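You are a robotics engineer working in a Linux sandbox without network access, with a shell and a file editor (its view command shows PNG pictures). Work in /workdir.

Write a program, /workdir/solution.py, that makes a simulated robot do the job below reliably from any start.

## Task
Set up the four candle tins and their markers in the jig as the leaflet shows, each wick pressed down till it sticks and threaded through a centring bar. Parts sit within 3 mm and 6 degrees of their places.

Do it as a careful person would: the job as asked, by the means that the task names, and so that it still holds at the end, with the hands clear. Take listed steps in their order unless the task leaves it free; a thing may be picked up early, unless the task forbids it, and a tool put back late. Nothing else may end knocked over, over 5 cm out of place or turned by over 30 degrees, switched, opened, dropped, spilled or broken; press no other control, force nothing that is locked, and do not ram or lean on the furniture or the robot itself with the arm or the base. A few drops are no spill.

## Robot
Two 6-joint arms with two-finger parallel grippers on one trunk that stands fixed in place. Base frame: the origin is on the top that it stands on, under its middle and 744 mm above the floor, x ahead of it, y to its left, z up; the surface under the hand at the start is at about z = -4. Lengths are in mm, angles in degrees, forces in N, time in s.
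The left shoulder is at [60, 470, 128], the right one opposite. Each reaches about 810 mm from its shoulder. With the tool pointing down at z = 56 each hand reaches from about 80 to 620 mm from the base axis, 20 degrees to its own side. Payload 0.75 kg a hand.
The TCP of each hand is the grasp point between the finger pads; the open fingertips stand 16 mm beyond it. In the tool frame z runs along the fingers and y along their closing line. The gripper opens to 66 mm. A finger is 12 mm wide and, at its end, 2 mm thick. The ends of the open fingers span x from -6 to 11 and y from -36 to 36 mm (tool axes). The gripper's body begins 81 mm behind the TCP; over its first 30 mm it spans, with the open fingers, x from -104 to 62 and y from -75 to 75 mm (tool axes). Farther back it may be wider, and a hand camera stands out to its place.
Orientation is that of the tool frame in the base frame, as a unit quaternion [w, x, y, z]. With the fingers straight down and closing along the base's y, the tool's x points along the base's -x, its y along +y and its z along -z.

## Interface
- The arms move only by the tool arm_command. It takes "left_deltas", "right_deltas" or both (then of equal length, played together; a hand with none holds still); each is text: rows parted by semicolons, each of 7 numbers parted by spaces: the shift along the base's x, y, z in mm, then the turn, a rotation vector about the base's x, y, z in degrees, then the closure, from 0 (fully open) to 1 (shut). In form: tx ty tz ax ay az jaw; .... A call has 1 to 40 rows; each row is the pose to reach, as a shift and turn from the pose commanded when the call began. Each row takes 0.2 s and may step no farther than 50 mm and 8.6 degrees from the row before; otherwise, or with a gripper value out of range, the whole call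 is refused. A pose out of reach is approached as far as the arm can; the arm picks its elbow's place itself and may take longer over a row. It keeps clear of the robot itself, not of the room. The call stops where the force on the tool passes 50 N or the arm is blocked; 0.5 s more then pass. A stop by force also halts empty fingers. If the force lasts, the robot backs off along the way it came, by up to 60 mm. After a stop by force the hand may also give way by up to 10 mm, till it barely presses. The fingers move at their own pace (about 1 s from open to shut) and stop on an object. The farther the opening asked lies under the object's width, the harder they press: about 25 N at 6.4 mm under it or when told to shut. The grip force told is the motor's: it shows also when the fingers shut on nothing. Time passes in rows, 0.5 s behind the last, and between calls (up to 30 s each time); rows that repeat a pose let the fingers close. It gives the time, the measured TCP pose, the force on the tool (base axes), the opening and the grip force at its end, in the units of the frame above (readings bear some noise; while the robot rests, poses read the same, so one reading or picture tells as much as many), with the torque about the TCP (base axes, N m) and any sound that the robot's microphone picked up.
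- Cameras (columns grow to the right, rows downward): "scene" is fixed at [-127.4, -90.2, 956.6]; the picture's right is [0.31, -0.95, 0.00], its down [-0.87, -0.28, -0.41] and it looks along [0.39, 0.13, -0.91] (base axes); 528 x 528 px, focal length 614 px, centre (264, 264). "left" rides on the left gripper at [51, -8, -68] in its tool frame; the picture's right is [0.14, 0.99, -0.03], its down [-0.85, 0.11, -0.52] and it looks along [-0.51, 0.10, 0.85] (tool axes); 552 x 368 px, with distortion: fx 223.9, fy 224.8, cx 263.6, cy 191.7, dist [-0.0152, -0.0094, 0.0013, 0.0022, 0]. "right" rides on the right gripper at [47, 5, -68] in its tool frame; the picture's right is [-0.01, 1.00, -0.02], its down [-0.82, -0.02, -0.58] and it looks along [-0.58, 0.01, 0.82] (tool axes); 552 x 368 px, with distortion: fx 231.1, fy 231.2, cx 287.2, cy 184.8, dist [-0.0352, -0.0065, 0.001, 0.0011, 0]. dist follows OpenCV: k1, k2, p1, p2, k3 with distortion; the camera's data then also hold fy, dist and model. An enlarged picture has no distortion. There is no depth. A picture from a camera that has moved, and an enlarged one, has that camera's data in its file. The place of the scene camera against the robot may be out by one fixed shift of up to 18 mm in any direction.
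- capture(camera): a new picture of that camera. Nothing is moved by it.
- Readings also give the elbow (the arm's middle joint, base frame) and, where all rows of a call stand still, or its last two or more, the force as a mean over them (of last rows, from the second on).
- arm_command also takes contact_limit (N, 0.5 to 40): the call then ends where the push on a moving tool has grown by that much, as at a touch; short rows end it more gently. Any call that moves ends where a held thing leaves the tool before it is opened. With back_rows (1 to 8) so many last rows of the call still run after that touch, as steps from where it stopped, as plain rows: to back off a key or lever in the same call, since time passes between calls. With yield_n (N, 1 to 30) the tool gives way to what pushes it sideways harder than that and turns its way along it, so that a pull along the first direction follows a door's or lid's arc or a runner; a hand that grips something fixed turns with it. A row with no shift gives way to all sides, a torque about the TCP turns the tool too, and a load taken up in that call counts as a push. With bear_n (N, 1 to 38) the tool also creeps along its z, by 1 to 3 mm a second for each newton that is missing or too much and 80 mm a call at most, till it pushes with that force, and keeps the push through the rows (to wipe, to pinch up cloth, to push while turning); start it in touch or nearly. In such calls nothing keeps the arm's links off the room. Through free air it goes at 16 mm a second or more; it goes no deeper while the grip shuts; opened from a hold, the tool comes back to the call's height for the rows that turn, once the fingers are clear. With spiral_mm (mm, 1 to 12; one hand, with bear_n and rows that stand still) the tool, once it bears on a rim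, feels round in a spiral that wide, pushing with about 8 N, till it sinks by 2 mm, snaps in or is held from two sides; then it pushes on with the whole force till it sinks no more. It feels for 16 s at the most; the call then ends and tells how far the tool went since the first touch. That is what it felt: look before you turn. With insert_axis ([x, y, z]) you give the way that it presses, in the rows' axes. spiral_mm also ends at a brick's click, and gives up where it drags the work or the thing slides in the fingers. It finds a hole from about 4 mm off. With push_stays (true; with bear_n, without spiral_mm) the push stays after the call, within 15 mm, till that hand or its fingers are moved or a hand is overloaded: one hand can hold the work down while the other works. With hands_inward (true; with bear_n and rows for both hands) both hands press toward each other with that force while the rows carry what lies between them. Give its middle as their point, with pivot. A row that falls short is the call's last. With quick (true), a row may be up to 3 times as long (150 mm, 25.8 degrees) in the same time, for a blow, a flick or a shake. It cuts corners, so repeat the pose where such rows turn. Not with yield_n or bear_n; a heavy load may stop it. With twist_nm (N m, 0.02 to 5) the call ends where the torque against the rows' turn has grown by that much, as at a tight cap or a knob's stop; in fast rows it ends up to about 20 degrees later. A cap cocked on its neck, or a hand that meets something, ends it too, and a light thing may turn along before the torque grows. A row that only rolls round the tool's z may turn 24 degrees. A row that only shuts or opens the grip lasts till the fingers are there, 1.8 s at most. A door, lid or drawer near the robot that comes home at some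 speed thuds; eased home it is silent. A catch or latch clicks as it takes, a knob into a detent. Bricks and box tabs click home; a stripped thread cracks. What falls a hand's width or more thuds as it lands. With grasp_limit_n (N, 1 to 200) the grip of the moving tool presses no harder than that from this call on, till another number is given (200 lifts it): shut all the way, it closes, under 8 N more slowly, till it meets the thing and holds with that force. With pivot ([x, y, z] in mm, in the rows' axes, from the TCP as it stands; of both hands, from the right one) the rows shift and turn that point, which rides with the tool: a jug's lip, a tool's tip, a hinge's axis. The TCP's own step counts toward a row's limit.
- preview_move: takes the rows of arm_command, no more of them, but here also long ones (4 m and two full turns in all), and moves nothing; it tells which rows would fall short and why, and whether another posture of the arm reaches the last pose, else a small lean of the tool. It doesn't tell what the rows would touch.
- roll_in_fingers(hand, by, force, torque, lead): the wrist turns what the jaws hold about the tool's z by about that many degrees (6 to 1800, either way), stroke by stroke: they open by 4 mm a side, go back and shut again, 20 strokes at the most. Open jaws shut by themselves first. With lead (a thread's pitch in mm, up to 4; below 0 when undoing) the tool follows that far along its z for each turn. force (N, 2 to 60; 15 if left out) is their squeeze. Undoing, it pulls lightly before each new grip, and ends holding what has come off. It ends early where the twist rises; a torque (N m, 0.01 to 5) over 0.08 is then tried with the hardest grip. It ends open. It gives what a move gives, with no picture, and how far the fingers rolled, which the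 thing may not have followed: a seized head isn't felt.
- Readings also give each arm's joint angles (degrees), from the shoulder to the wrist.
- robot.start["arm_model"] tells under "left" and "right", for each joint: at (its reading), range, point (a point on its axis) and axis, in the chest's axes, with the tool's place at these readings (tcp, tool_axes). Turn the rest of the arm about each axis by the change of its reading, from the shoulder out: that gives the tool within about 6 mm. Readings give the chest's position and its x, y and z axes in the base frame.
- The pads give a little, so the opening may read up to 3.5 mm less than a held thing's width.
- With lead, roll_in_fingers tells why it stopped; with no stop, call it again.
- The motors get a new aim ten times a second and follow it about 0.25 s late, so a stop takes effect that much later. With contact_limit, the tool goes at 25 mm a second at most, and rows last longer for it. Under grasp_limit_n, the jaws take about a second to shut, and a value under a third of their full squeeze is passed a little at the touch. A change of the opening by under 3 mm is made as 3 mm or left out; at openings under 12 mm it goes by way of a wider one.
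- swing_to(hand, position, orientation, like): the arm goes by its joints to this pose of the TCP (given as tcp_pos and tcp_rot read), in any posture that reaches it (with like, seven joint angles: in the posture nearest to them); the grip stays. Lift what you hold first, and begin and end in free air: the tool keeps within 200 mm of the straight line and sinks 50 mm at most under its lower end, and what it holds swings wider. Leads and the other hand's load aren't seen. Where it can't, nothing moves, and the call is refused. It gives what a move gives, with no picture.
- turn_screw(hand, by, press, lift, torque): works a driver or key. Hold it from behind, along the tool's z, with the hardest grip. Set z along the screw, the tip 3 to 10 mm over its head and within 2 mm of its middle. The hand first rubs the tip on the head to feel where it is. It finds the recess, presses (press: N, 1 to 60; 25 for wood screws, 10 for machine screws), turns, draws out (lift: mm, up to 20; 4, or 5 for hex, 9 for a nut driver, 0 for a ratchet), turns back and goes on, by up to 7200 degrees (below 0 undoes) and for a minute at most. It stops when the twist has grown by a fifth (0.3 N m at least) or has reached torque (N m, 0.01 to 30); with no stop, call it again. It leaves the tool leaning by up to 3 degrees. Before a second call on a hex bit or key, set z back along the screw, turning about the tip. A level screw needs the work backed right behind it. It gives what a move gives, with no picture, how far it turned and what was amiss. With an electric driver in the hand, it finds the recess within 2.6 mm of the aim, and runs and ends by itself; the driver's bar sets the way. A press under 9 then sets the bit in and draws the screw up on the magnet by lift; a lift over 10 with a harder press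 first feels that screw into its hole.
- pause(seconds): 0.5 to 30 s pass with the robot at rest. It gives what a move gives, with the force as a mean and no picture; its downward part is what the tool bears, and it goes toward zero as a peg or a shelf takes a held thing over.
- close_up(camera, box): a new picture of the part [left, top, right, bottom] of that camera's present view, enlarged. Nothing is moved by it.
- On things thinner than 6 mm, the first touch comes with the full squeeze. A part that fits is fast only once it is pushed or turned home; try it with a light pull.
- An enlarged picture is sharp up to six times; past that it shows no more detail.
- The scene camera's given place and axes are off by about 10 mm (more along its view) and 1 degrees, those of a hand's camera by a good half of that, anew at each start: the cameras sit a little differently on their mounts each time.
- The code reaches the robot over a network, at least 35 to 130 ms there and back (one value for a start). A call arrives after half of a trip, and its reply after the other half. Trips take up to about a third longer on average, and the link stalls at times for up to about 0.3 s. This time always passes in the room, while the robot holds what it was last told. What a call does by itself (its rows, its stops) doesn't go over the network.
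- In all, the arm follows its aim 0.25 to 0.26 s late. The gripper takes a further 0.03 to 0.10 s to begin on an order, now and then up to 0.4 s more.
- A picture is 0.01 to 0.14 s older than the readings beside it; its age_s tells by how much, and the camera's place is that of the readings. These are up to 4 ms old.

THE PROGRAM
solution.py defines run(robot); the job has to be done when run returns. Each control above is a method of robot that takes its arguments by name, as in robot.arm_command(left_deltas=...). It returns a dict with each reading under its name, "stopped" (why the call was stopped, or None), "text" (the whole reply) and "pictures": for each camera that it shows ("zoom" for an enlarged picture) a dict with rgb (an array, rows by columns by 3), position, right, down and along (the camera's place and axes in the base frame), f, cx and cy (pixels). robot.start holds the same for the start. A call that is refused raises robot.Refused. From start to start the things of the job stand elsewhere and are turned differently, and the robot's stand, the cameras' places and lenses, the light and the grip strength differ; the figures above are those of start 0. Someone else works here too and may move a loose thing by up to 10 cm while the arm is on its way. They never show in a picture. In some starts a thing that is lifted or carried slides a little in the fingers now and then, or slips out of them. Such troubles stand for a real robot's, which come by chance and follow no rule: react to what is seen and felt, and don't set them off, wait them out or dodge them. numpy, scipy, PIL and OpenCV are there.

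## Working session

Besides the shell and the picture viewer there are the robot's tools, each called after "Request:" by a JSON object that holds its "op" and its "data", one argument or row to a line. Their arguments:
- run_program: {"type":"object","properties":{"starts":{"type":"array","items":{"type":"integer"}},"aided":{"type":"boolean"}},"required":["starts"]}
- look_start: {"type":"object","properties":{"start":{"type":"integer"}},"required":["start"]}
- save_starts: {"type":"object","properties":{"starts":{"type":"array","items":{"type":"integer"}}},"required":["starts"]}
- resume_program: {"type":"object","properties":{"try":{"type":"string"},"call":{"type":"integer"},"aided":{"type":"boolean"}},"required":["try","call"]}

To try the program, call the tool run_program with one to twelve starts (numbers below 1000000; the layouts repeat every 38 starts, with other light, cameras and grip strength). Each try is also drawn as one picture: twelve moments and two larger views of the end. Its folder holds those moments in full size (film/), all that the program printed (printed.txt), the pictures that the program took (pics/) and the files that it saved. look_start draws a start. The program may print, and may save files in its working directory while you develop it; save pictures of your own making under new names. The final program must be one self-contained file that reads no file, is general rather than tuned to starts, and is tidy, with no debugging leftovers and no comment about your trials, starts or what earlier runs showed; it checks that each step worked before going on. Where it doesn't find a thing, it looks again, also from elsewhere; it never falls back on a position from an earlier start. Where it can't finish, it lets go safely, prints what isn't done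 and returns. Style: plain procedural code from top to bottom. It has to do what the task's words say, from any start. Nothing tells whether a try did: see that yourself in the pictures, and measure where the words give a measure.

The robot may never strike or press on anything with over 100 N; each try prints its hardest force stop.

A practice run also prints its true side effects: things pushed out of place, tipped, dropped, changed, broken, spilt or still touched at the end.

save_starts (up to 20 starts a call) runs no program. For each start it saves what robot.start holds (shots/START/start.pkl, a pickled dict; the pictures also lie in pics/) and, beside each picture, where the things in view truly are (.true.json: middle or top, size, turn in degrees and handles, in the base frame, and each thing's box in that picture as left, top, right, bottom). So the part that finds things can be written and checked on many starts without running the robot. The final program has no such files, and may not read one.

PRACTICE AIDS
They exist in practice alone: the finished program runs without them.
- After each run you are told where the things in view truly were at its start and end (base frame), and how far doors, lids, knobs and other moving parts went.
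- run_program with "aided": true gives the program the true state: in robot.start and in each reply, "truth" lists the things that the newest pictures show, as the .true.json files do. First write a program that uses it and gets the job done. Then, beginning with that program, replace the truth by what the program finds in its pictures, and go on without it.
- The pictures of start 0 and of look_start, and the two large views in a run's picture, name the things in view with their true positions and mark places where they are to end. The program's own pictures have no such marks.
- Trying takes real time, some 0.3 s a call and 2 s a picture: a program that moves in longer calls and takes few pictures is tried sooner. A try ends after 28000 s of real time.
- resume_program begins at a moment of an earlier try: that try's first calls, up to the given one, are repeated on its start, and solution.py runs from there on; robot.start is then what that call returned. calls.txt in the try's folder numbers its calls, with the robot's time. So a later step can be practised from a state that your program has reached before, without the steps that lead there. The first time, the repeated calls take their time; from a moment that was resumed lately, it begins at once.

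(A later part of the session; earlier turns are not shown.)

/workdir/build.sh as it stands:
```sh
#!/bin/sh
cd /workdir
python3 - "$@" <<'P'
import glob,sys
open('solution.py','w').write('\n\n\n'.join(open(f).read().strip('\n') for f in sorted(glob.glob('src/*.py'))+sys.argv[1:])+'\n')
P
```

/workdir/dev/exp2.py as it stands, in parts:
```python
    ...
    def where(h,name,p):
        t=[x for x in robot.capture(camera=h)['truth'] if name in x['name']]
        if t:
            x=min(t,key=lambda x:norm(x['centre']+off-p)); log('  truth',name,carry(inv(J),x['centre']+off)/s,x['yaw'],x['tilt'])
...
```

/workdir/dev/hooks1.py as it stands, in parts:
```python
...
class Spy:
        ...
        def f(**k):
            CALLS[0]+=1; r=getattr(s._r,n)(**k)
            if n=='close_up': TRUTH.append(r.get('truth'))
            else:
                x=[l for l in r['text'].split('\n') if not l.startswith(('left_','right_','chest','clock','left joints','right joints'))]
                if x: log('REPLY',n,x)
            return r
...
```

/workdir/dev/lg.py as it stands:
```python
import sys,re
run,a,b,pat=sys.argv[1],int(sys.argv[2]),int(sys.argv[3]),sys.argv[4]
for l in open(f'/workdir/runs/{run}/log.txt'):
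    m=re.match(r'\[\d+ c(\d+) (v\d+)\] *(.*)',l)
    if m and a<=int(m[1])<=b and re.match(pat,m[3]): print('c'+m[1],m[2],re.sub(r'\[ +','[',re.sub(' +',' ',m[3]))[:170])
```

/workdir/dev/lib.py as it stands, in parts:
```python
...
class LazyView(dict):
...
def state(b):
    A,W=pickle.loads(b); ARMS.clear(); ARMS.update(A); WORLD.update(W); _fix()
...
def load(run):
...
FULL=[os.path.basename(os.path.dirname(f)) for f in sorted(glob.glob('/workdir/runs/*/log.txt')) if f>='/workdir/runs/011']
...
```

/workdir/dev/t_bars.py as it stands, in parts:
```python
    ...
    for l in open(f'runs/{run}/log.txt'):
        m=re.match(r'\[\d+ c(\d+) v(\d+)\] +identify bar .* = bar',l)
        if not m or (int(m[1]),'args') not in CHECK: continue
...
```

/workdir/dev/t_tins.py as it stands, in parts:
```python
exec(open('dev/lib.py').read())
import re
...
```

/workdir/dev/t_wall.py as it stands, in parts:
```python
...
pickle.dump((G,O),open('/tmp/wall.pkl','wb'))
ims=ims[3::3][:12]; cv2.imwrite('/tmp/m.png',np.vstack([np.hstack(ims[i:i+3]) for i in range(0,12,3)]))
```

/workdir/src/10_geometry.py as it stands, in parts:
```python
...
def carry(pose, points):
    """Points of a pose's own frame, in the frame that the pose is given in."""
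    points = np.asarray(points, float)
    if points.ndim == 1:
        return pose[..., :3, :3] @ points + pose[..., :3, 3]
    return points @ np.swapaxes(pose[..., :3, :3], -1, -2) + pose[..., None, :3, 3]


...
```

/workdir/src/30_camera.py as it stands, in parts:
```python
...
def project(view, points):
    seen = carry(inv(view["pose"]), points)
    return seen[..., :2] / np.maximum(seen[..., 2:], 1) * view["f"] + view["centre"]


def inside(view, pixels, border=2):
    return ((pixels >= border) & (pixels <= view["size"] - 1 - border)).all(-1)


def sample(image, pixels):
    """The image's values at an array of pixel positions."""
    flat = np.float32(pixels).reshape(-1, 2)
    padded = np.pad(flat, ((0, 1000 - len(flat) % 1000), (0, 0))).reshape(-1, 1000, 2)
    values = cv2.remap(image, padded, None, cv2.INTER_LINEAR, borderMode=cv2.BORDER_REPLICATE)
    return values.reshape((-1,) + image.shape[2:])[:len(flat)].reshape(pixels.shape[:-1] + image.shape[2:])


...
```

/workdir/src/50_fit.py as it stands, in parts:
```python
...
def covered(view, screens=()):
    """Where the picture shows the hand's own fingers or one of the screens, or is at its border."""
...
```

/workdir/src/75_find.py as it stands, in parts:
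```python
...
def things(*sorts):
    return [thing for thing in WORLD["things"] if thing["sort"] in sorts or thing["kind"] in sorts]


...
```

```bash
cd /workdir && python3 dev/lg.py 020_start79 1000 2200 'SAY|drag [=b]|fill|take =|lower =|set_aside|identify bar.*= bar\[4' | sed 's/plan .* = /plan = /; s/identify bar .* = /id /; s/cost 0.0 //' | cut -c1-90 | awk '/drag/{f=1} f' | head -42
```

```text
c1586 v622 drag bar[424.9 -97.3 -1.9]t89.3 ...
c1592 v622 drag = bar[428.8 -75.3 -1.9]t89.3
c1598 v625 id bar[435.1 -73.4 -1.8]t89.2
c1599 v625 drag bar[435.1 -73.4 -1.8]t89.2 ...
c1605 v625 drag = bar[428.2 -52.1 -1.8]t89.2
c1611 v628 id bar[436.8 -56.7 -1.5]t89.4
c1612 v628 drag bar[436.8 -56.7 -1.5]t89.4 ...
c1618 v628 drag = bar[437.6 -34.4 -1.5]t89.4
c1624 v631 id bar[441.9 -33.5 -1.8]t89.5
c1625 v631 drag bar[441.9 -33.5 -1.8]t89.5 ...
c1631 v631 drag = bar[440.4 -11.2 -1.8]t89.5
c1924 v770 fill = False
c1935 v776 fill bar[-68.2 -43.8] ...
c2049 v830 fill = False
c2060 v836 fill bar[-68.2 -43.8] ...
c2176 v890 fill = False
c2188 v896 SAY t2.5/0 t2.1/0 t1.6/0 t2.0/0 w1.4/0 w1.8/0 w2.3/0 w2.0/0 b1.3/0/0 b2.4/0/0 b
```

```bash
cd /workdir && export OMP_NUM_THREADS=1 OPENBLAS_NUM_THREADS=1; rm -f /tmp/m.png; cat > dev/t_leaf.py <<'E'
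exec(open('dev/lib.py').read())
ims=[]; seen=set()
A,B=np.meshgrid(np.linspace(210,-210,300),np.linspace(1,0,214)); Q=np.dstack([141*B,A,265*B])
for run in FULL:
    if run[4:] in seen: continue
    seen.add(run[4:]); V=load(run); first=min(c for c in CHECK if c[1]=='fill'); state(CHECK[first]); L=things('leaflet')[0]['pose']; P=carry(L,Q); out=np.zeros(P.shape); best=np.zeros(P.shape[:2])
    for v in V[:260]:
        if v['f']>900: continue
        c=P[::20,::20]; 
        if (inside(v,project(v,c))&(carry(inv(v['pose']),c)[...,2]>20)).mean()<.15: continue
        px=project(v,P); ok=inside(v,px)&(carry(inv(v['pose']),P)[...,2]>20); ok&=sample(np.float32(covered(v)),px)==0
        gy,gx=np.gradient(px,axis=(0,1)); q=abs(gx[...,0]*gy[...,1]-gx[...,1]*gy[...,0])/np.maximum(norm(gx,axis=2),norm(gy,axis=2))*ok*(1 if v['call']<=first[0] else .3)
        m=q>best; out[m]=sample(LazyView(v)['rgb'],px)[m]; best[m]=q[m]
    im=np.uint8(out[...,::-1]).copy(); cv2.putText(im,run[9:],(230,12),0,.45,(0,0,255)); ims.append(im)
ims+=[0*ims[0]]*(-len(ims)%6); print(len(seen)); cv2.imwrite('/tmp/m.png',np.vstack([np.hstack(ims[i:i+6]) for i in range(0,len(ims),6)]))
E
python3 dev/t_leaf.py
```

```text
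37
```

View /tmp/m.png

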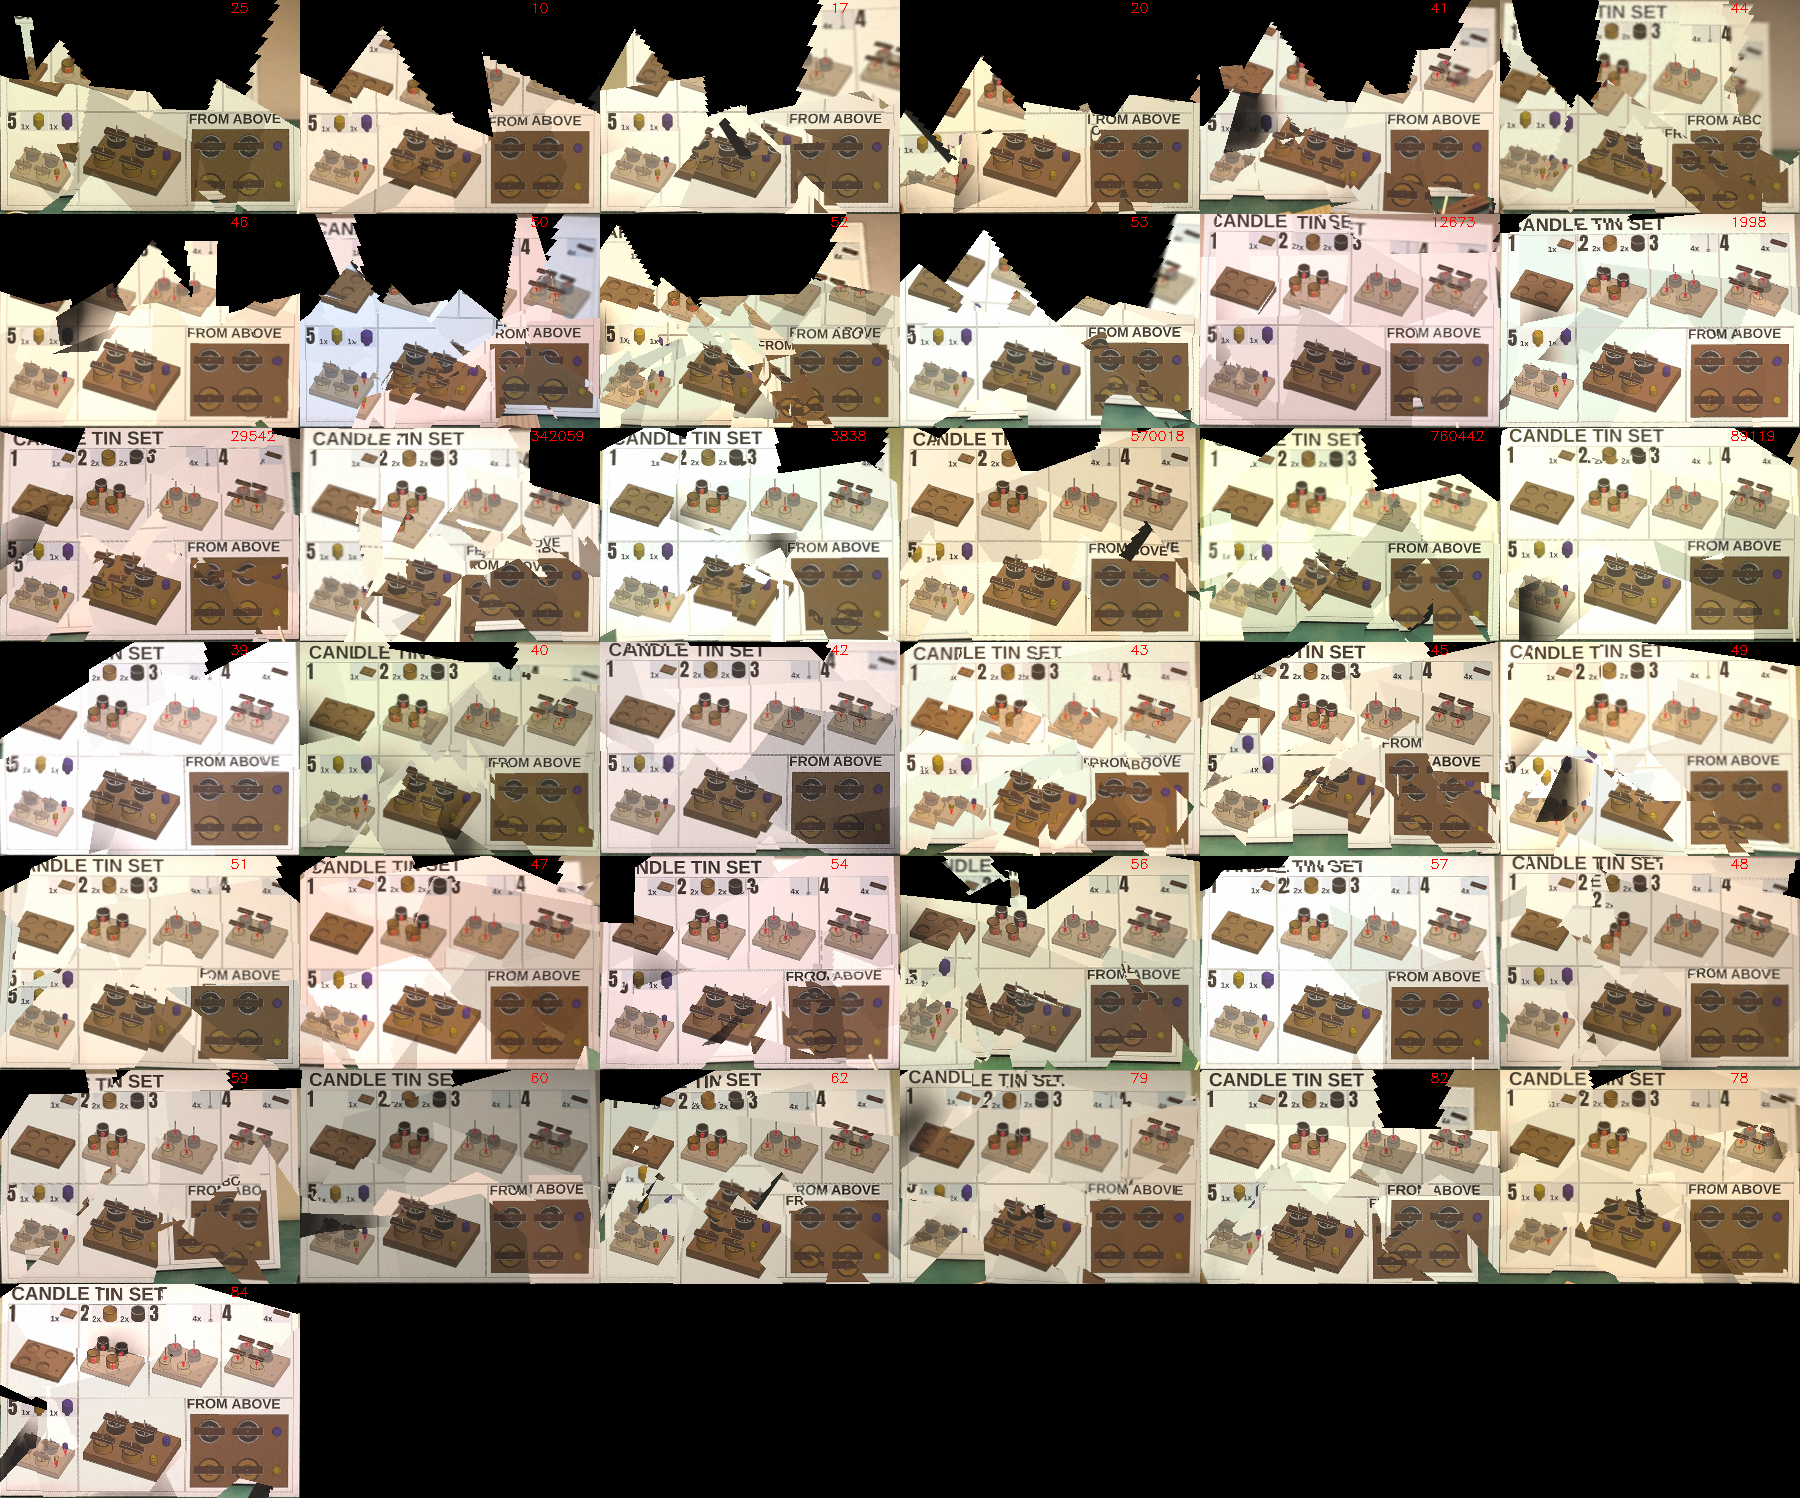

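```bash
cd /workdir && ./build.sh && python3 -c "import solution" && awk 'length>120' solution.py; wc -l solution.py; grep -n "open(\|pickle\|truth\|print(\|imwrite\|time\.\|start [0-9]" solution.py; python3 - <<'E'
import ast,re
s=open('solution.py').read(); t=ast.parse(s)
names=[n.name for n in t.body if isinstance(n,ast.FunctionDef)]+[x.id for n in t.body if isinstance(n,ast.Assign) for g in n.targets for x in ast.walk(g) if isinstance(x,ast.Name)]
used={n.id for n in ast.walk(t) if isinstance(n,ast.Name) and isinstance(n.ctx,ast.Load)}
print('unused',[n for n in names if n not in used])
import builtins,solution
stored={n.id for n in ast.walk(t) if isinstance(n,ast.Name) and isinstance(n.ctx,ast.Store)}|{a.arg for a in ast.walk(t) if isinstance(a,ast.arg)}
print('undefined',[n for n in used if n not in stored and not hasattr(builtins,n) and not hasattr(solution,n)])
E
cp -r src /tmp/src_bak7; md5sum solution.py
```

```text
1680 solution.py
1662:        print("Nothing is done: the jig was not found.")
1680:        print(f"Not done: the {seat['sort']} at x = {x:.0f}, y = {y:.0f} mm in the jig.")
unused ['run']
undefined []
38c1125cc772b9e07bbcaf12d88e2d30  solution.py
```

Request:
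{"op": "run_program", "data": {
  "starts": [26,27,28,29,30,31,32,33,34,35,36,37],
  "aided": false
}}

```text
start 26: the program ran to its end; ended at 1207 s after 718 calls; force stops 0; side effects: none; picture: runs/021_start26/film.png
truly, at the start (base frame, mm): wicking jig middle [238.0, 58.0, 14.0], turned 69.0 degrees; black candle tin middle [328.0, 359.0, 38.0], turned -42.0 degrees; black candle tin middle [432.0, 222.0, 38.0], turned -95.0 degrees; gold candle tin middle [439.0, 355.0, 38.0], turned -157.0 degrees; gold candle tin middle [344.0, 239.0, 38.0], turned 99.0 degrees; centring bar middle [160.0, -237.0, 18.0], turned 145.0 degrees; centring bar middle [400.0, -387.0, 7.0], turned -7.0 degrees; centring bar middle [328.0, -273.0, 25.0], turned -174.0 degrees; centring bar middle [411.0, -273.0, 25.0], turned -34.0 degrees; purple scent marker middle [125.0, 254.0, 18.0], turned 111.0 degrees; yellow scent marker middle [77.0, 279.0, 18.0], turned -24.0 degrees; tabbed wick middle [215.0, -184.0, 52.0], turned 90.0 degrees; tabbed wick middle [275.0, -189.0, 52.0], turned 34.0 degrees; tabbed wick middle [335.0, -194.0, 52.0], turned 101.0 degrees; tabbed wick middle [394.0, -198.0, 52.0], turned 126.0 degrees; wick board middle [300.0, -253.0, 8.0], turned -95.0 degrees
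truly, at the end (base frame, mm): wicking jig middle [238.0, 58.0, 14.0], turned 69.0 degrees; black candle tin middle [171.0, 8.0, 38.0], turned -177.0 degrees; black candle tin middle [203.0, 93.0, 38.0], turned 100.0 degrees; gold candle tin middle [254.0, -23.0, 38.0], turned -168.0 degrees; gold candle tin middle [287.0, 62.0, 38.0], turned -166.0 degrees; centring bar middle [172.0, 9.0, 62.0], turned 69.0 degrees; centring bar middle [254.0, -23.0, 62.0], turned 69.0 degrees; centring bar middle [288.0, 62.0, 62.0], turned -111.0 degrees; centring bar middle [203.0, 93.0, 62.0], turned -110.0 degrees; purple scent marker middle [227.0, 156.0, 37.0], turned 130.0 degrees; yellow scent marker middle [310.0, 124.0, 37.0], turned 133.0 degrees; tabbed wick middle [287.0, 62.0, 58.0], turned 103.0 degrees; tabbed wick middle [203.0, 93.0, 58.0], turned 36.0 degrees; tabbed wick middle [171.0, 8.0, 58.0], turned 62.0 degrees; tabbed wick middle [254.0, -23.0, 58.0], turned -72.0 degrees; tin board middle [340.0, 298.0, 8.0], turned -96.0 degrees

start 27: the program ran to its end; ended at 1192 s after 687 calls; force stops 0; side effects: none; picture: runs/021_start27/film.png
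truly, at the start (base frame, mm): wicking jig middle [356.0, 127.0, 10.0], turned 113.0 degrees; black candle tin middle [321.0, 447.0, 34.0], turned -128.0 degrees; black candle tin middle [449.0, 340.0, 34.0], turned 79.0 degrees; gold candle tin middle [391.0, 419.0, 34.0], turned -69.0 degrees; gold candle tin middle [296.0, 322.0, 34.0], turned -71.0 degrees; centring bar middle [229.0, -109.0, 9.0], turned -180.0 degrees; centring bar middle [331.0, -111.0, 21.0], turned -2.0 degrees; centring bar middle [391.0, -196.0, 21.0], turned -50.0 degrees; centring bar middle [307.0, -187.0, 21.0], turned -10.0 degrees; purple scent marker middle [154.0, 323.0, 14.0], turned -17.0 degrees; yellow scent marker middle [92.0, 294.0, 14.0], turned 168.0 degrees; tabbed wick middle [282.0, -72.0, 48.0], turned 138.0 degrees; tabbed wick middle [340.0, -62.0, 48.0], turned -48.0 degrees; tabbed wick middle [399.0, -52.0, 48.0], turned -39.0 degrees; tabbed wick middle [457.0, -41.0, 48.0], turned -146.0 degrees; wick board middle [380.0, -117.0, 4.0], turned -80.0 degrees
truly, at the end (base frame, mm): wicking jig middle [356.0, 127.0, 10.0], turned 113.0 degrees; black candle tin middle [307.0, 128.0, 34.0], turned 164.0 degrees; black candle tin middle [343.0, 46.0, 34.0], turned -178.0 degrees; gold candle tin middle [390.0, 161.0, 34.0], turned 145.0 degrees; gold candle tin middle [424.0, 82.0, 34.0], turned -102.0 degrees; centring bar middle [389.0, 162.0, 58.0], turned 113.0 degrees; centring bar middle [343.0, 46.0, 58.0], turned 113.0 degrees; centring bar middle [425.0, 83.0, 58.0], turned -67.0 degrees; centring bar middle [307.0, 129.0, 58.0], turned 114.0 degrees; purple scent marker middle [281.0, 189.0, 32.0], turned 104.0 degrees; yellow scent marker middle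 [363.0, 224.0, 32.0], turned -1.0 degrees; tabbed wick middle [390.0, 161.0, 54.0], turned -65.0 degrees; tabbed wick middle [424.0, 82.0, 54.0], turned 100.0 degrees; tabbed wick middle [307.0, 128.0, 54.0], turned -42.0 degrees; tabbed wick middle [343.0, 46.0, 54.0], turned 167.0 degrees; tin board middle [326.0, 377.0, 4.0], turned -87.0 degrees

start 28: the program ran to its end; ended at 1178 s after 678 calls; force stops 0; side effects: none; picture: runs/021_start28/film.png
truly, at the start (base frame, mm): wicking jig middle [223.0, 25.0, 11.0], turned 173.0 degrees; black candle tin middle [452.0, 353.0, 34.0], turned 152.0 degrees; black candle tin middle [474.0, 245.0, 25.0], turned 7.0 degrees; gold candle tin middle [360.0, 377.0, 34.0], turned -59.0 degrees; gold candle tin middle [312.0, 278.0, 34.0], turned 173.0 degrees; centring bar middle [108.0, -258.0, 5.0], turned -116.0 degrees; centring bar middle [275.0, -279.0, 22.0], turned 13.0 degrees; centring bar middle [348.0, -254.0, 22.0], turned 81.0 degrees; centring bar middle [412.0, -282.0, 22.0], turned -149.0 degrees; purple scent marker middle [131.0, 244.0, 7.0], turned -86.0 degrees; yellow scent marker middle [190.0, 303.0, 15.0], turned -157.0 degrees; tabbed wick middle [245.0, -142.0, 47.0], turned 162.0 degrees; tabbed wick middle [300.0, -147.0, 47.0], turned 131.0 degrees; tabbed wick middle [356.0, -152.0, 47.0], turned -16.0 degrees; tabbed wick middle [412.0, -156.0, 47.0], turned -117.0 degrees; wick board middle [323.0, -207.0, 6.0], turned -95.0 degrees
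truly, at the end (base frame, mm): wicking jig middle [223.0, 25.0, 11.0], turned 173.0 degrees; black candle tin middle [282.0, -23.0, 34.0], turned -79.0 degrees; black candle tin middle [200.0, -14.0, 34.0], turned 30.0 degrees; gold candle tin middle [293.0, 59.0, 34.0], turned 140.0 degrees; gold candle tin middle [208.0, 70.0, 34.0], turned -54.0 degrees; centring bar middle [282.0, -22.0, 56.0], turned 174.0 degrees; centring bar middle [294.0, 60.0, 56.0], turned -7.0 degrees; centring bar middle [199.0, -13.0, 56.0], turned -6.0 degrees; centring bar middle [208.0, 70.0, 56.0], turned -7.0 degrees; purple scent marker middle [136.0, -7.0, 32.0], turned -97.0 degrees; yellow scent marker middle [146.0, 77.0, 32.0], turned 87.0 degrees; tabbed wick middle [208.0, 70.0, 53.0], turned 83.0 degrees; tabbed wick middle [293.0, 59.0, 53.0], turned 63.0 degrees; tabbed wick middle [282.0, -23.0, 53.0], turned -152.0 degrees; tabbed wick middle [200.0, -14.0, 53.0], turned -62.0 degrees; tin board middle [336.0, 294.0, 6.0], turned -95.0 degrees

start 29: the program ran to its end; ended at 1666 s after 908 calls; force stops 0; side effects: none; picture: runs/021_start29/film.png
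truly, at the start (base frame, mm): wicking jig middle [250.0, 6.0, 13.0], turned -20.0 degrees; black candle tin middle [430.0, 425.0, 28.0], turned 17.0 degrees; black candle tin middle [381.0, 362.0, 37.0], turned 61.0 degrees; gold candle tin middle [452.0, 261.0, 37.0], turned -61.0 degrees; gold candle tin middle [365.0, 239.0, 37.0], turned 74.0 degrees; centring bar middle [182.0, -135.0, 7.0], turned -93.0 degrees; centring bar middle [475.0, -181.0, 24.0], turned -116.0 degrees; centring bar middle [476.0, -303.0, 17.0], turned 156.0 degrees; centring bar middle [414.0, -247.0, 24.0], turned -133.0 degrees; purple scent marker middle [200.0, 366.0, 17.0], turned -46.0 degrees; yellow scent marker middle [129.0, 333.0, 17.0], turned 114.0 degrees; tabbed wick middle [273.0, -154.0, 50.0], turned -11.0 degrees; tabbed wick middle [330.0, -163.0, 50.0], turned -16.0 degrees; tabbed wick middle [387.0, -172.0, 50.0], turned -111.0 degrees; tabbed wick middle [444.0, -181.0, 50.0], turned -179.0 degrees; tin board middle [375.0, 306.0, 8.0], turned -82.0 degrees
truly, at the end (base frame, mm): wicking jig middle [250.0, 6.0, 13.0], turned -20.0 degrees; black candle tin middle [201.0, 70.0, 37.0], turned -176.0 degrees; black candle tin middle [282.0, 40.0, 37.0], turned 35.0 degrees; gold candle tin middle [254.0, -41.0, 37.0], turned 3.0 degrees; gold candle tin middle [173.0, -12.0, 37.0], turned -49.0 degrees; centring bar middle [283.0, 40.0, 60.0], turned -19.0 degrees; centring bar middle [254.0, -41.0, 60.0], turned -20.0 degrees; centring bar middle [201.0, 70.0, 60.0], turned -19.0 degrees; centring bar middle [173.0, -12.0, 60.0], turned 161.0 degrees; purple scent marker middle [344.0, 19.0, 35.0], turned -26.0 degrees; yellow scent marker middle [315.0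, -63.0, 35.0], turned -26.0 degrees; tabbed wick middle [173.0, -12.0, 56.0], turned -94.0 degrees; tabbed wick middle [254.0, -41.0, 56.0], turned -126.0 degrees; tabbed wick middle [201.0, 70.0, 56.0], turned 131.0 degrees; tabbed wick middle [282.0, 40.0, 56.0], turned 93.0 degrees; tin board middle [375.0, 306.0, 8.0], turned -82.0 degrees

start 30: the program ran to its end; ended at 1240 s after 756 calls; force stops 0; side effects: none; picture: runs/021_start30/film.png
truly, at the start (base frame, mm): wicking jig middle [294.0, -7.0, 14.0], turned 4.0 degrees; black candle tin middle [453.0, 302.0, 37.0], turned 115.0 degrees; black candle tin middle [428.0, 218.0, 37.0], turned 174.0 degrees; gold candle tin middle [310.0, 391.0, 28.0], turned -151.0 degrees; gold candle tin middle [326.0, 202.0, 37.0], turned -119.0 degrees; centring bar middle [269.0, -250.0, 24.0], turned 68.0 degrees; centring bar middle [290.0, -311.0, 24.0], turned -154.0 degrees; centring bar middle [440.0, -322.0, 24.0], turned -173.0 degrees; centring bar middle [388.0, -265.0, 24.0], turned -56.0 degrees; purple scent marker middle [88.0, 284.0, 17.0], turned 76.0 degrees; yellow scent marker middle [133.0, 291.0, 17.0], turned 77.0 degrees; tabbed wick middle [257.0, -168.0, 51.0], turned -48.0 degrees; tabbed wick middle [315.0, -170.0, 51.0], turned 52.0 degrees; tabbed wick middle [374.0, -173.0, 51.0], turned 23.0 degrees; tabbed wick middle [432.0, -176.0, 51.0], turned 162.0 degrees; tin board middle [358.0, 273.0, 8.0], turned -92.0 degrees
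truly, at the end (base frame, mm): wicking jig middle [294.0, -7.0, 14.0], turned 4.0 degrees; black candle tin middle [311.0, 39.0, 37.0], turned 59.0 degrees; black candle tin middle [223.0, 33.0, 37.0], turned -143.0 degrees; gold candle tin middle [230.0, -54.0, 37.0], turned 132.0 degrees; gold candle tin middle [316.0, -49.0, 37.0], turned -98.0 degrees; centring bar middle [229.0, -55.0, 60.0], turned -176.0 degrees; centring bar middle [317.0, -48.0, 60.0], turned 4.0 degrees; centring bar middle [311.0, 39.0, 60.0], turned -176.0 degrees; centring bar middle [223.0, 32.0, 60.0], turned 4.0 degrees; purple scent marker middle [376.0, 43.0, 36.0], turned 162.0 degrees; yellow scent marker middle [382.0, -44.0, 36.0], turned -64.0 degrees; tabbed wick middle [311.0, 39.0, 57.0], turned -153.0 degrees; tabbed wick middle [316.0, -49.0, 57.0], turned -137.0 degrees; tabbed wick middle [223.0, 33.0, 57.0], turned -133.0 degrees; tabbed wick middle [230.0, -54.0, 57.0], turned 101.0 degrees; tin board middle [358.0, 273.0, 8.0], turned -92.0 degrees

start 31: the program ran to its end; ended at 1360 s after 767 calls; force stops 0; side effects: none; picture: runs/021_start31/film.png
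truly, at the start (base frame, mm): wicking jig middle [366.0, 73.0, 13.0], turned -91.0 degrees; black candle tin middle [405.0, 440.0, 27.0], turned -20.0 degrees; black candle tin middle [350.0, 340.0, 36.0], turned -86.0 degrees; gold candle tin middle [299.0, 439.0, 19.0], turned 149.0 degrees; gold candle tin middle [412.0, 264.0, 36.0], turned -117.0 degrees; centring bar middle [218.0, -232.0, 12.0], turned 38.0 degrees; centring bar middle [348.0, -259.0, 23.0], turned -95.0 degrees; centring bar middle [487.0, -78.0, 7.0], turned 117.0 degrees; centring bar middle [434.0, -266.0, 23.0], turned 9.0 degrees; purple scent marker middle [21.0, 245.0, 16.0], turned -76.0 degrees; yellow scent marker middle [137.0, 238.0, 16.0], turned 28.0 degrees; tabbed wick middle [272.0, -133.0, 49.0], turned -131.0 degrees; tabbed wick middle [328.0, -132.0, 49.0], turned -30.0 degrees; tabbed wick middle [385.0, -131.0, 49.0], turned 19.0 degrees; tabbed wick middle [441.0, -130.0, 49.0], turned 30.0 degrees; wick board middle [357.0, -189.0, 7.0], turned -89.0 degrees
truly, at the end (base frame, mm): wicking jig middle [366.0, 73.0, 13.0], turned -91.0 degrees; black candle tin middle [410.0, 138.0, 36.0], turned -16.0 degrees; black candle tin middle [408.0, 55.0, 36.0], turned -35.0 degrees; gold candle tin middle [325.0, 139.0, 36.0], turned 158.0 degrees; gold candle tin middle [324.0, 56.0, 36.0], turned 78.0 degrees; centring bar middle [325.0, 140.0, 58.0], turned -91.0 degrees; centring bar middle [410.0, 139.0, 58.0], turned -91.0 degrees; centring bar middle [324.0, 56.0, 58.0], turned 89.0 degrees; centring bar middle [408.0, 56.0, 58.0], turned 89.0 degrees; purple scent marker middle [407.0, -10.0, 34.0], turned -16.0 degrees; yellow scent marker middle [323.0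, -9.0, 34.0], turned 10.0 degrees; tabbed wick middle [410.0, 138.0, 54.0], turned -177.0 degrees; tabbed wick middle [325.0, 139.0, 54.0], turned -115.0 degrees; tabbed wick middle [408.0, 55.0, 54.0], turned -4.0 degrees; tabbed wick middle [324.0, 56.0, 54.0], turned 41.0 degrees; tin board middle [319.0, 323.0, 7.0], turned -88.0 degrees

start 32: the program ran to its end; ended at 1241 s after 699 calls; force stops 0; side effects: none; picture: runs/021_start32/film.png
truly, at the start (base frame, mm): wicking jig middle [282.0, 14.0, 14.0], turned -83.0 degrees; black candle tin middle [245.0, 230.0, 38.0], turned -157.0 degrees; black candle tin middle [399.0, 185.0, 38.0], turned 71.0 degrees; gold candle tin middle [307.0, 342.0, 38.0], turned -40.0 degrees; gold candle tin middle [419.0, 336.0, 38.0], turned -83.0 degrees; centring bar middle [187.0, -290.0, 25.0], turned -1.0 degrees; centring bar middle [255.0, -301.0, 25.0], turned 80.0 degrees; centring bar middle [352.0, -345.0, 7.0], turned -33.0 degrees; centring bar middle [398.0, -217.0, 25.0], turned 99.0 degrees; purple scent marker middle [142.0, 232.0, 18.0], turned -155.0 degrees; yellow scent marker middle [189.0, 320.0, 18.0], turned 173.0 degrees; tabbed wick middle [184.0, -173.0, 52.0], turned -14.0 degrees; tabbed wick middle [243.0, -166.0, 52.0], turned 10.0 degrees; tabbed wick middle [302.0, -160.0, 52.0], turned -5.0 degrees; tabbed wick middle [362.0, -153.0, 52.0], turned -158.0 degrees; tin board middle [318.0, 269.0, 8.0], turned -98.0 degrees
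truly, at the end (base frame, mm): wicking jig middle [282.0, 14.0, 14.0], turned -83.0 degrees; black candle tin middle [329.0, 0.0, 38.0], turned -158.0 degrees; black candle tin middle [317.0, 90.0, 38.0], turned -118.0 degrees; gold candle tin middle [229.0, 78.0, 38.0], turned -47.0 degrees; gold candle tin middle [240.0, -11.0, 38.0], turned -70.0 degrees; centring bar middle [229.0, 78.0, 62.0], turned 97.0 degrees; centring bar middle [239.0, -10.0, 62.0], turned 97.0 degrees; centring bar middle [318.0, 90.0, 62.0], turned 97.0 degrees; centring bar middle [329.0, -1.0, 62.0], turned -83.0 degrees; purple scent marker middle [337.0, -67.0, 37.0], turned 75.0 degrees; yellow scent marker middle [248.0, -79.0, 37.0], turned -92.0 degrees; tabbed wick middle [229.0, 78.0, 58.0], turned -171.0 degrees; tabbed wick middle [317.0, 90.0, 58.0], turned -18.0 degrees; tabbed wick middle [240.0, -11.0, 58.0], turned -2.0 degrees; tabbed wick middle [329.0, 0.0, 58.0], turned 80.0 degrees; tin board middle [318.0, 269.0, 8.0], turned -98.0 degrees

start 33: the program ran to its end; ended at 1245 s after 738 calls; force stops 0; side effects: none; picture: runs/021_start33/film.png
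truly, at the start (base frame, mm): wicking jig middle [370.0, 32.0, 13.0], turned -84.0 degrees; black candle tin middle [468.0, 401.0, 36.0], turned 150.0 degrees; black candle tin middle [320.0, 304.0, 36.0], turned -117.0 degrees; gold candle tin middle [272.0, 402.0, 36.0], turned 48.0 degrees; gold candle tin middle [401.0, 248.0, 36.0], turned 92.0 degrees; centring bar middle [174.0, -137.0, 6.0], turned 37.0 degrees; centring bar middle [318.0, -246.0, 24.0], turned 90.0 degrees; centring bar middle [376.0, -288.0, 24.0], turned 6.0 degrees; centring bar middle [451.0, -270.0, 24.0], turned 58.0 degrees; purple scent marker middle [186.0, 229.0, 17.0], turned 82.0 degrees; yellow scent marker middle [234.0, 223.0, 17.0], turned 10.0 degrees; tabbed wick middle [260.0, -153.0, 50.0], turned 119.0 degrees; tabbed wick middle [317.0, -153.0, 50.0], turned -106.0 degrees; tabbed wick middle [375.0, -153.0, 50.0], turned -159.0 degrees; tabbed wick middle [432.0, -153.0, 50.0], turned -142.0 degrees; wick board middle [346.0, -212.0, 7.0], turned -90.0 degrees
truly, at the end (base frame, mm): wicking jig middle [370.0, 32.0, 13.0], turned -84.0 degrees; black candle tin middle [407.0, 103.0, 36.0], turned 162.0 degrees; black candle tin middle [416.0, 18.0, 36.0], turned -69.0 degrees; gold candle tin middle [329.0, 9.0, 36.0], turned 62.0 degrees; gold candle tin middle [322.0, 95.0, 36.0], turned -118.0 degrees; centring bar middle [407.0, 103.0, 59.0], turned 96.0 degrees; centring bar middle [416.0, 18.0, 59.0], turned 96.0 degrees; centring bar middle [321.0, 96.0, 59.0], turned 96.0 degrees; centring bar middle [329.0, 10.0, 59.0], turned 95.0 degrees; purple scent marker middle [422.0, -47.0, 35.0], turned 87.0 degrees; yellow scent marker middle [336.0,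 -56.0, 35.0], turned 139.0 degrees; tabbed wick middle [407.0, 103.0, 55.0], turned 78.0 degrees; tabbed wick middle [329.0, 9.0, 55.0], turned 101.0 degrees; tabbed wick middle [322.0, 95.0, 55.0], turned -101.0 degrees; tabbed wick middle [416.0, 18.0, 55.0], turned 120.0 degrees; tin board middle [352.0, 346.0, 7.0], turned -104.0 degrees

start 34: the program ran to its end; ended at 1223 s after 700 calls; force stops 0; side effects: none; picture: runs/021_start34/film.png
truly, at the start (base frame, mm): wicking jig middle [285.0, 36.0, 13.0], turned -97.0 degrees; black candle tin middle [344.0, 312.0, 36.0], turned 147.0 degrees; black candle tin middle [459.0, 246.0, 36.0], turned 5.0 degrees; gold candle tin middle [426.0, 329.0, 36.0], turned -139.0 degrees; gold candle tin middle [295.0, 201.0, 36.0], turned 165.0 degrees; centring bar middle [156.0, -146.0, 6.0], turned -38.0 degrees; centring bar middle [328.0, -311.0, 24.0], turned -11.0 degrees; centring bar middle [383.0, -270.0, 24.0], turned -157.0 degrees; centring bar middle [427.0, -295.0, 24.0], turned -118.0 degrees; purple scent marker middle [161.0, 272.0, 16.0], turned 75.0 degrees; yellow scent marker middle [145.0, 195.0, 16.0], turned 3.0 degrees; tabbed wick middle [260.0, -194.0, 50.0], turned 64.0 degrees; tabbed wick middle [318.0, -184.0, 50.0], turned -61.0 degrees; tabbed wick middle [376.0, -173.0, 50.0], turned 10.0 degrees; tabbed wick middle [434.0, -162.0, 50.0], turned 45.0 degrees; tin board middle [361.0, 271.0, 7.0], turned -96.0 degrees
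truly, at the end (base frame, mm): wicking jig middle [285.0, 36.0, 13.0], turned -97.0 degrees; black candle tin middle [338.0, 99.0, 36.0], turned 54.0 degrees; black candle tin middle [326.0, 11.0, 36.0], turned 158.0 degrees; gold candle tin middle [239.0, 21.0, 36.0], turned -159.0 degrees; gold candle tin middle [250.0, 110.0, 36.0], turned 60.0 degrees; centring bar middle [239.0, 21.0, 60.0], turned -97.0 degrees; centring bar middle [326.0, 12.0, 60.0], turned -97.0 degrees; centring bar middle [250.0, 110.0, 60.0], turned -97.0 degrees; centring bar middle [338.0, 100.0, 60.0], turned 83.0 degrees; purple scent marker middle [319.0, -56.0, 35.0], turned -15.0 degrees; yellow scent marker middle [231.0, -45.0, 35.0], turned -91.0 degrees; tabbed wick middle [326.0, 11.0, 56.0], turned 34.0 degrees; tabbed wick middle [250.0, 110.0, 56.0], turned -113.0 degrees; tabbed wick middle [239.0, 21.0, 56.0], turned 162.0 degrees; tabbed wick middle [338.0, 99.0, 56.0], turned -1.0 degrees; tin board middle [361.0, 271.0, 7.0], turned -96.0 degrees

start 35: the program ran to its end; ended at 1200 s after 674 calls; force stops 0; side effects: none; picture: runs/021_start35/film.png
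truly, at the start (base frame, mm): wicking jig middle [379.0, 49.0, 8.0], turned -122.0 degrees; black candle tin middle [325.0, 253.0, 32.0], turned -115.0 degrees; black candle tin middle [379.0, 344.0, 32.0], turned 67.0 degrees; gold candle tin middle [425.0, 273.0, 32.0], turned 85.0 degrees; gold candle tin middle [469.0, 359.0, 32.0], turned 54.0 degrees; centring bar middle [242.0, -239.0, 12.0], turned -158.0 degrees; centring bar middle [337.0, -283.0, 19.0], turned 139.0 degrees; centring bar middle [356.0, -211.0, 19.0], turned 3.0 degrees; centring bar middle [481.0, -288.0, 19.0], turned -78.0 degrees; purple scent marker middle [177.0, 325.0, 11.0], turned -174.0 degrees; yellow scent marker middle [176.0, 243.0, 11.0], turned -31.0 degrees; tabbed wick middle [290.0, -147.0, 46.0], turned -84.0 degrees; tabbed wick middle [349.0, -150.0, 46.0], turned -38.0 degrees; tabbed wick middle [409.0, -154.0, 46.0], turned -107.0 degrees; tabbed wick middle [469.0, -158.0, 46.0], turned -66.0 degrees; wick board middle [376.0, -214.0, 2.0], turned -93.0 degrees
truly, at the end (base frame, mm): wicking jig middle [379.0, 49.0, 8.0], turned -122.0 degrees; black candle tin middle [406.0, 8.0, 32.0], turned -93.0 degrees; black candle tin middle [455.0, 84.0, 32.0], turned 39.0 degrees; gold candle tin middle [380.0, 132.0, 32.0], turned -117.0 degrees; gold candle tin middle [331.0, 56.0, 32.0], turned 100.0 degrees; centring bar middle [380.0, 132.0, 56.0], turned 58.0 degrees; centring bar middle [331.0, 57.0, 56.0], turned 58.0 degrees; centring bar middle [407.0, 9.0, 56.0], turned 57.0 degrees; centring bar middle [454.0, 84.0, 56.0], turned -122.0 degrees; purple scent marker middle [370.0, -50.0, 30.0], turned 28.0 degrees; yellow scent marker middle [294.0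, -1.0, 30.0], turned -123.0 degrees; tabbed wick middle [380.0, 132.0, 52.0], turned 94.0 degrees; tabbed wick middle [406.0, 8.0, 52.0], turned -70.0 degrees; tabbed wick middle [455.0, 84.0, 52.0], turned -114.0 degrees; tabbed wick middle [331.0, 56.0, 52.0], turned 83.0 degrees; tin board middle [379.0, 316.0, 2.0], turned -96.0 degrees

start 36: the program ran to its end; ended at 1216 s after 716 calls; force stops 0; side effects: none; picture: runs/021_start36/film.png
truly, at the start (base frame, mm): wicking jig middle [273.0, 9.0, 12.0], turned -2.0 degrees; black candle tin middle [317.0, 323.0, 35.0], turned -179.0 degrees; black candle tin middle [451.0, 242.0, 35.0], turned -91.0 degrees; gold candle tin middle [440.0, 359.0, 35.0], turned -15.0 degrees; gold candle tin middle [285.0, 215.0, 35.0], turned 138.0 degrees; centring bar middle [179.0, -149.0, 5.0], turned 0.0 degrees; centring bar middle [424.0, -257.0, 23.0], turned 91.0 degrees; centring bar middle [354.0, -207.0, 23.0], turned 127.0 degrees; centring bar middle [473.0, -291.0, 23.0], turned 118.0 degrees; purple scent marker middle [216.0, 257.0, 15.0], turned 90.0 degrees; yellow scent marker middle [184.0, 366.0, 15.0], turned -4.0 degrees; tabbed wick middle [273.0, -148.0, 49.0], turned -81.0 degrees; tabbed wick middle [332.0, -149.0, 49.0], turned -141.0 degrees; tabbed wick middle [390.0, -150.0, 49.0], turned -58.0 degrees; tabbed wick middle [449.0, -150.0, 49.0], turned -152.0 degrees; tin board middle [352.0, 298.0, 6.0], turned -86.0 degrees
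truly, at the end (base frame, mm): wicking jig middle [273.0, 9.0, 12.0], turned -2.0 degrees; black candle tin middle [293.0, 51.0, 35.0], turned -140.0 degrees; black candle tin middle [206.0, 54.0, 35.0], turned -166.0 degrees; gold candle tin middle [204.0, -32.0, 35.0], turned 149.0 degrees; gold candle tin middle [291.0, -36.0, 35.0], turned 160.0 degrees; centring bar middle [291.0, -35.0, 59.0], turned -2.0 degrees; centring bar middle [206.0, 55.0, 59.0], turned -2.0 degrees; centring bar middle [204.0, -33.0, 59.0], turned 178.0 degrees; centring bar middle [293.0, 52.0, 59.0], turned -2.0 degrees; purple scent marker middle [360.0, 50.0, 34.0], turned -82.0 degrees; yellow scent marker middle [357.0, -38.0, 34.0], turned -119.0 degrees; tabbed wick middle [291.0, -36.0, 55.0], turned -151.0 degrees; tabbed wick middle [206.0, 54.0, 55.0], turned 128.0 degrees; tabbed wick middle [204.0, -32.0, 55.0], turned -177.0 degrees; tabbed wick middle [293.0, 51.0, 55.0], turned 102.0 degrees; tin board middle [352.0, 298.0, 6.0], turned -86.0 degrees

start 37: the program ran to its end; ended at 1319 s after 743 calls; force stops 0; side effects: none; picture: runs/021_start37/film.png
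truly, at the start (base frame, mm): wicking jig middle [410.0, 19.0, 8.0], turned -92.0 degrees; black candle tin middle [333.0, 368.0, 31.0], turned 64.0 degrees; black candle tin middle [331.0, 216.0, 31.0], turned -45.0 degrees; gold candle tin middle [405.0, 242.0, 31.0], turned 170.0 degrees; gold candle tin middle [465.0, 289.0, 31.0], turned -5.0 degrees; centring bar middle [183.0, -298.0, 14.0], turned -112.0 degrees; centring bar middle [265.0, -252.0, 19.0], turned -94.0 degrees; centring bar middle [342.0, -327.0, 19.0], turned -178.0 degrees; centring bar middle [420.0, -299.0, 19.0], turned -52.0 degrees; purple scent marker middle [141.0, 213.0, 12.0], turned -175.0 degrees; yellow scent marker middle [165.0, 353.0, 12.0], turned -137.0 degrees; tabbed wick middle [216.0, -187.0, 45.0], turned -74.0 degrees; tabbed wick middle [273.0, -184.0, 45.0], turned 178.0 degrees; tabbed wick middle [331.0, -182.0, 45.0], turned -56.0 degrees; tabbed wick middle [389.0, -179.0, 45.0], turned -171.0 degrees; tin board middle [371.0, 274.0, 2.0], turned -93.0 degrees
truly, at the end (base frame, mm): wicking jig middle [410.0, 19.0, 8.0], turned -92.0 degrees; black candle tin middle [453.0, -2.0, 31.0], turned 39.0 degrees; black candle tin middle [455.0, 85.0, 31.0], turned -118.0 degrees; gold candle tin middle [365.0, 2.0, 31.0], turned 83.0 degrees; gold candle tin middle [369.0, 89.0, 31.0], turned 61.0 degrees; centring bar middle [366.0, 3.0, 55.0], turned 88.0 degrees; centring bar middle [369.0, 89.0, 55.0], turned 88.0 degrees; centring bar middle [453.0, -1.0, 55.0], turned -92.0 degrees; centring bar middle [455.0, 85.0, 55.0], turned -93.0 degrees; purple scent marker middle [450.0, -68.0, 30.0], turned -169.0 degrees; yellow scent marker middle [363.0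, -64.0, 30.0], turned 52.0 degrees; tabbed wick middle [453.0, -2.0, 51.0], turned -129.0 degrees; tabbed wick middle [365.0, 2.0, 51.0], turned 124.0 degrees; tabbed wick middle [369.0, 89.0, 51.0], turned -77.0 degrees; tabbed wick middle [455.0, 85.0, 51.0], turned 124.0 degrees; wick board middle [305.0, -243.0, 2.0], turned -87.0 degrees
```

```bash
cd /workdir && ls runs/021_start29 | head; wc -c runs/021_start*/printed.txt | tail -1; rm -f /tmp/m.png; cat > /tmp/a.py <<'E'
import numpy as np,cv2,glob
from scipy.optimize import least_squares
# jig x y z yaw | tins black black gold gold, z | bars x y yaw, z | purple, yellow, z | wicks, z
D={26:"238 58 14 69|171 8 203 93 254 -23 287 62 38|172 9 69 254 -23 69 288 62 -111 203 93 -110 62|227 156 310 124 37|287 62 203 93 171 8 254 -23 58",
27:"356 127 10 113|307 128 343 46 390 161 424 82 34|389 162 113 343 46 113 425 83 -67 307 129 114 58|281 189 363 224 32|390 161 424 82 307 128 343 46 54",
28:"223 25 11 173|282 -23 200 -14 293 59 208 70 34|282 -22 174 294 60 -7 199 -13 -6 208 70 -7 56|136 -7 146 77 32|208 70 293 59 282 -23 200 -14 53",
29:"250 6 13 -20|201 70 282 40 254 -41 173 -12 37|283 40 -19 254 -41 -20 201 70 -19 173 -12 161 60|344 19 315 -63 35|173 -12 254 -41 201 70 282 40 56",
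30:"294 -7 14 4|311 39 223 33 230 -54 316 -49 37|229 -55 -176 317 -48 4 311 39 -176 223 32 4 60|376 43 382 -44 36|311 39 316 -49 223 33 230 -54 57",
31:"366 73 13 -91|410 138 408 55 325 139 324 56 36|325 140 -91 410 139 -91 324 56 89 408 56 89 58|407 -10 323 -9 34|410 138 325 139 408 55 324 56 54",
32:"282 14 14 -83|329 0 317 90 229 78 240 -11 38|229 78 97 239 -10 97 318 90 97 329 -1 -83 62|337 -67 248 -79 37|229 78 317 90 240 -11 329 0 58",
33:"370 32 13 -84|407 103 416 18 329 9 322 95 36|407 103 96 416 18 96 321 96 96 329 10 95 59|422 -47 336 -56 35|407 103 329 9 322 95 416 18 55",
34:"285 36 13 -97|338 99 326 11 239 21 250 110 36|239 21 -97 326 12 -97 250 110 -97 338 100 83 60|319 -56 231 -45 35|326 11 250 110 239 21 338 99 56",
35:"379 49 8 -122|406 8 455 84 380 132 331 56 32|380 132 58 331 57 58 407 9 57 454 84 -122 56|370 -50 294 -1 30|380 132 406 8 455 84 331 56 52",
36:"273 9 12 -2|293 51 206 54 204 -32 291 -36 35|291 -35 -2 206 55 -2 204 -33 178 293 52 -2 59|360 50 357 -38 34|291 -36 206 54 204 -32 293 51 55",
37:"410 19 8 -92|453 -2 455 85 365 2 369 89 31|366 3 88 369 89 88 453 -1 -92 455 85 -93 55|450 -68 363 -64 30|453 -2 365 2 369 89 455 85 51"}
ims=[]
for n,s in D.items():
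    J,T,B,M,W=[np.array(p.split(),float) for p in s.split('|')]; a=np.radians(J[3]); R=np.array([[np.cos(a),np.sin(a)],[-np.sin(a),np.cos(a)]])
    loc=lambda xy,z:np.c_[(xy-J[:2])@R.T,np.full(len(xy),z-J[2])]; b=B[:-1].reshape(4,3)
    P=np.r_[loc(T[:-1].reshape(4,2),T[-1]),loc(W[:-1].reshape(4,2),W[-1]),loc(b[:,:2],B[-1]),loc(M[:-1].reshape(2,2),M[-1])]
    N=np.c_[np.r_[np.where(P[:12,0]<-25,-70,20),88,88],45*np.r_[1,1,-1,-1,np.sign(P[4:12,1]),1,-1],15+np.repeat([8.7,28.7,33,7.5],[4,4,4,2])]
    k=(P*N).sum()/(N*N).sum(); e=np.linalg.norm(P-k*N,axis=1)
    print(n,f'scale {k:.3f} distinct {len(np.unique(N,axis=0))} worst tin {e[:4].max():.1f} wick {e[4:8].max():.1f} bar {e[8:12].max():.1f} marker {e[12:].max():.1f} bar turn {abs((b[:,2]-J[3]+90)%180-90).max():.0f}')
    F=sorted(glob.glob(f'runs/021_start{n}/pics/*_zoom.png'),key=lambda f:int(f.split('/')[-1].split('_')[0])); im=cv2.resize(cv2.imread(F[-2]),(540,360)); cv2.putText(im,f'{n} ({len(F)})',(5,20),0,.7,(0,0,255),2); ims.append(im)
cv2.imwrite('/tmp/m.png',np.vstack([np.hstack(ims[i:i+3]) for i in range(0,12,3)]))
E
python3 /tmp/a.py
```

```text
calls.txt
film
film.png
pics
printed.txt
solution.py
0 total
26 scale 0.998 distinct 14 worst tin 1.5 wick 1.5 bar 1.7 marker 1.5 bar turn 1
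27 scale 0.988 distinct 14 worst tin 1.8 wick 1.9 bar 2.6 marker 0.7 bar turn 1
28 scale 0.936 distinct 14 worst tin 2.1 wick 2.3 bar 2.9 marker 0.4 bar turn 1
29 scale 0.964 distinct 14 worst tin 1.7 wick 1.6 bar 1.5 marker 1.4 bar turn 1
30 scale 0.970 distinct 14 worst tin 1.5 wick 1.6 bar 1.5 marker 0.7 bar turn 0
31 scale 0.938 distinct 14 worst tin 1.7 wick 1.5 bar 2.5 marker 0.7 bar turn 0
32 scale 1.001 distinct 14 worst tin 1.5 wick 1.5 bar 1.5 marker 1.1 bar turn 0
33 scale 0.960 distinct 14 worst tin 2.1 wick 2.1 bar 2.0 marker 0.7 bar turn 1
34 scale 0.985 distinct 14 worst tin 1.0 wick 0.9 bar 1.2 marker 0.8 bar turn 0
35 scale 0.999 distinct 14 worst tin 2.1 wick 2.1 bar 2.1 marker 0.9 bar turn 1
36 scale 0.972 distinct 14 worst tin 1.4 wick 1.5 bar 1.0 marker 0.4 bar turn 0
37 scale 0.970 distinct 14 worst tin 1.1 wick 1.3 bar 1.9 marker 0.9 bar turn 1
```

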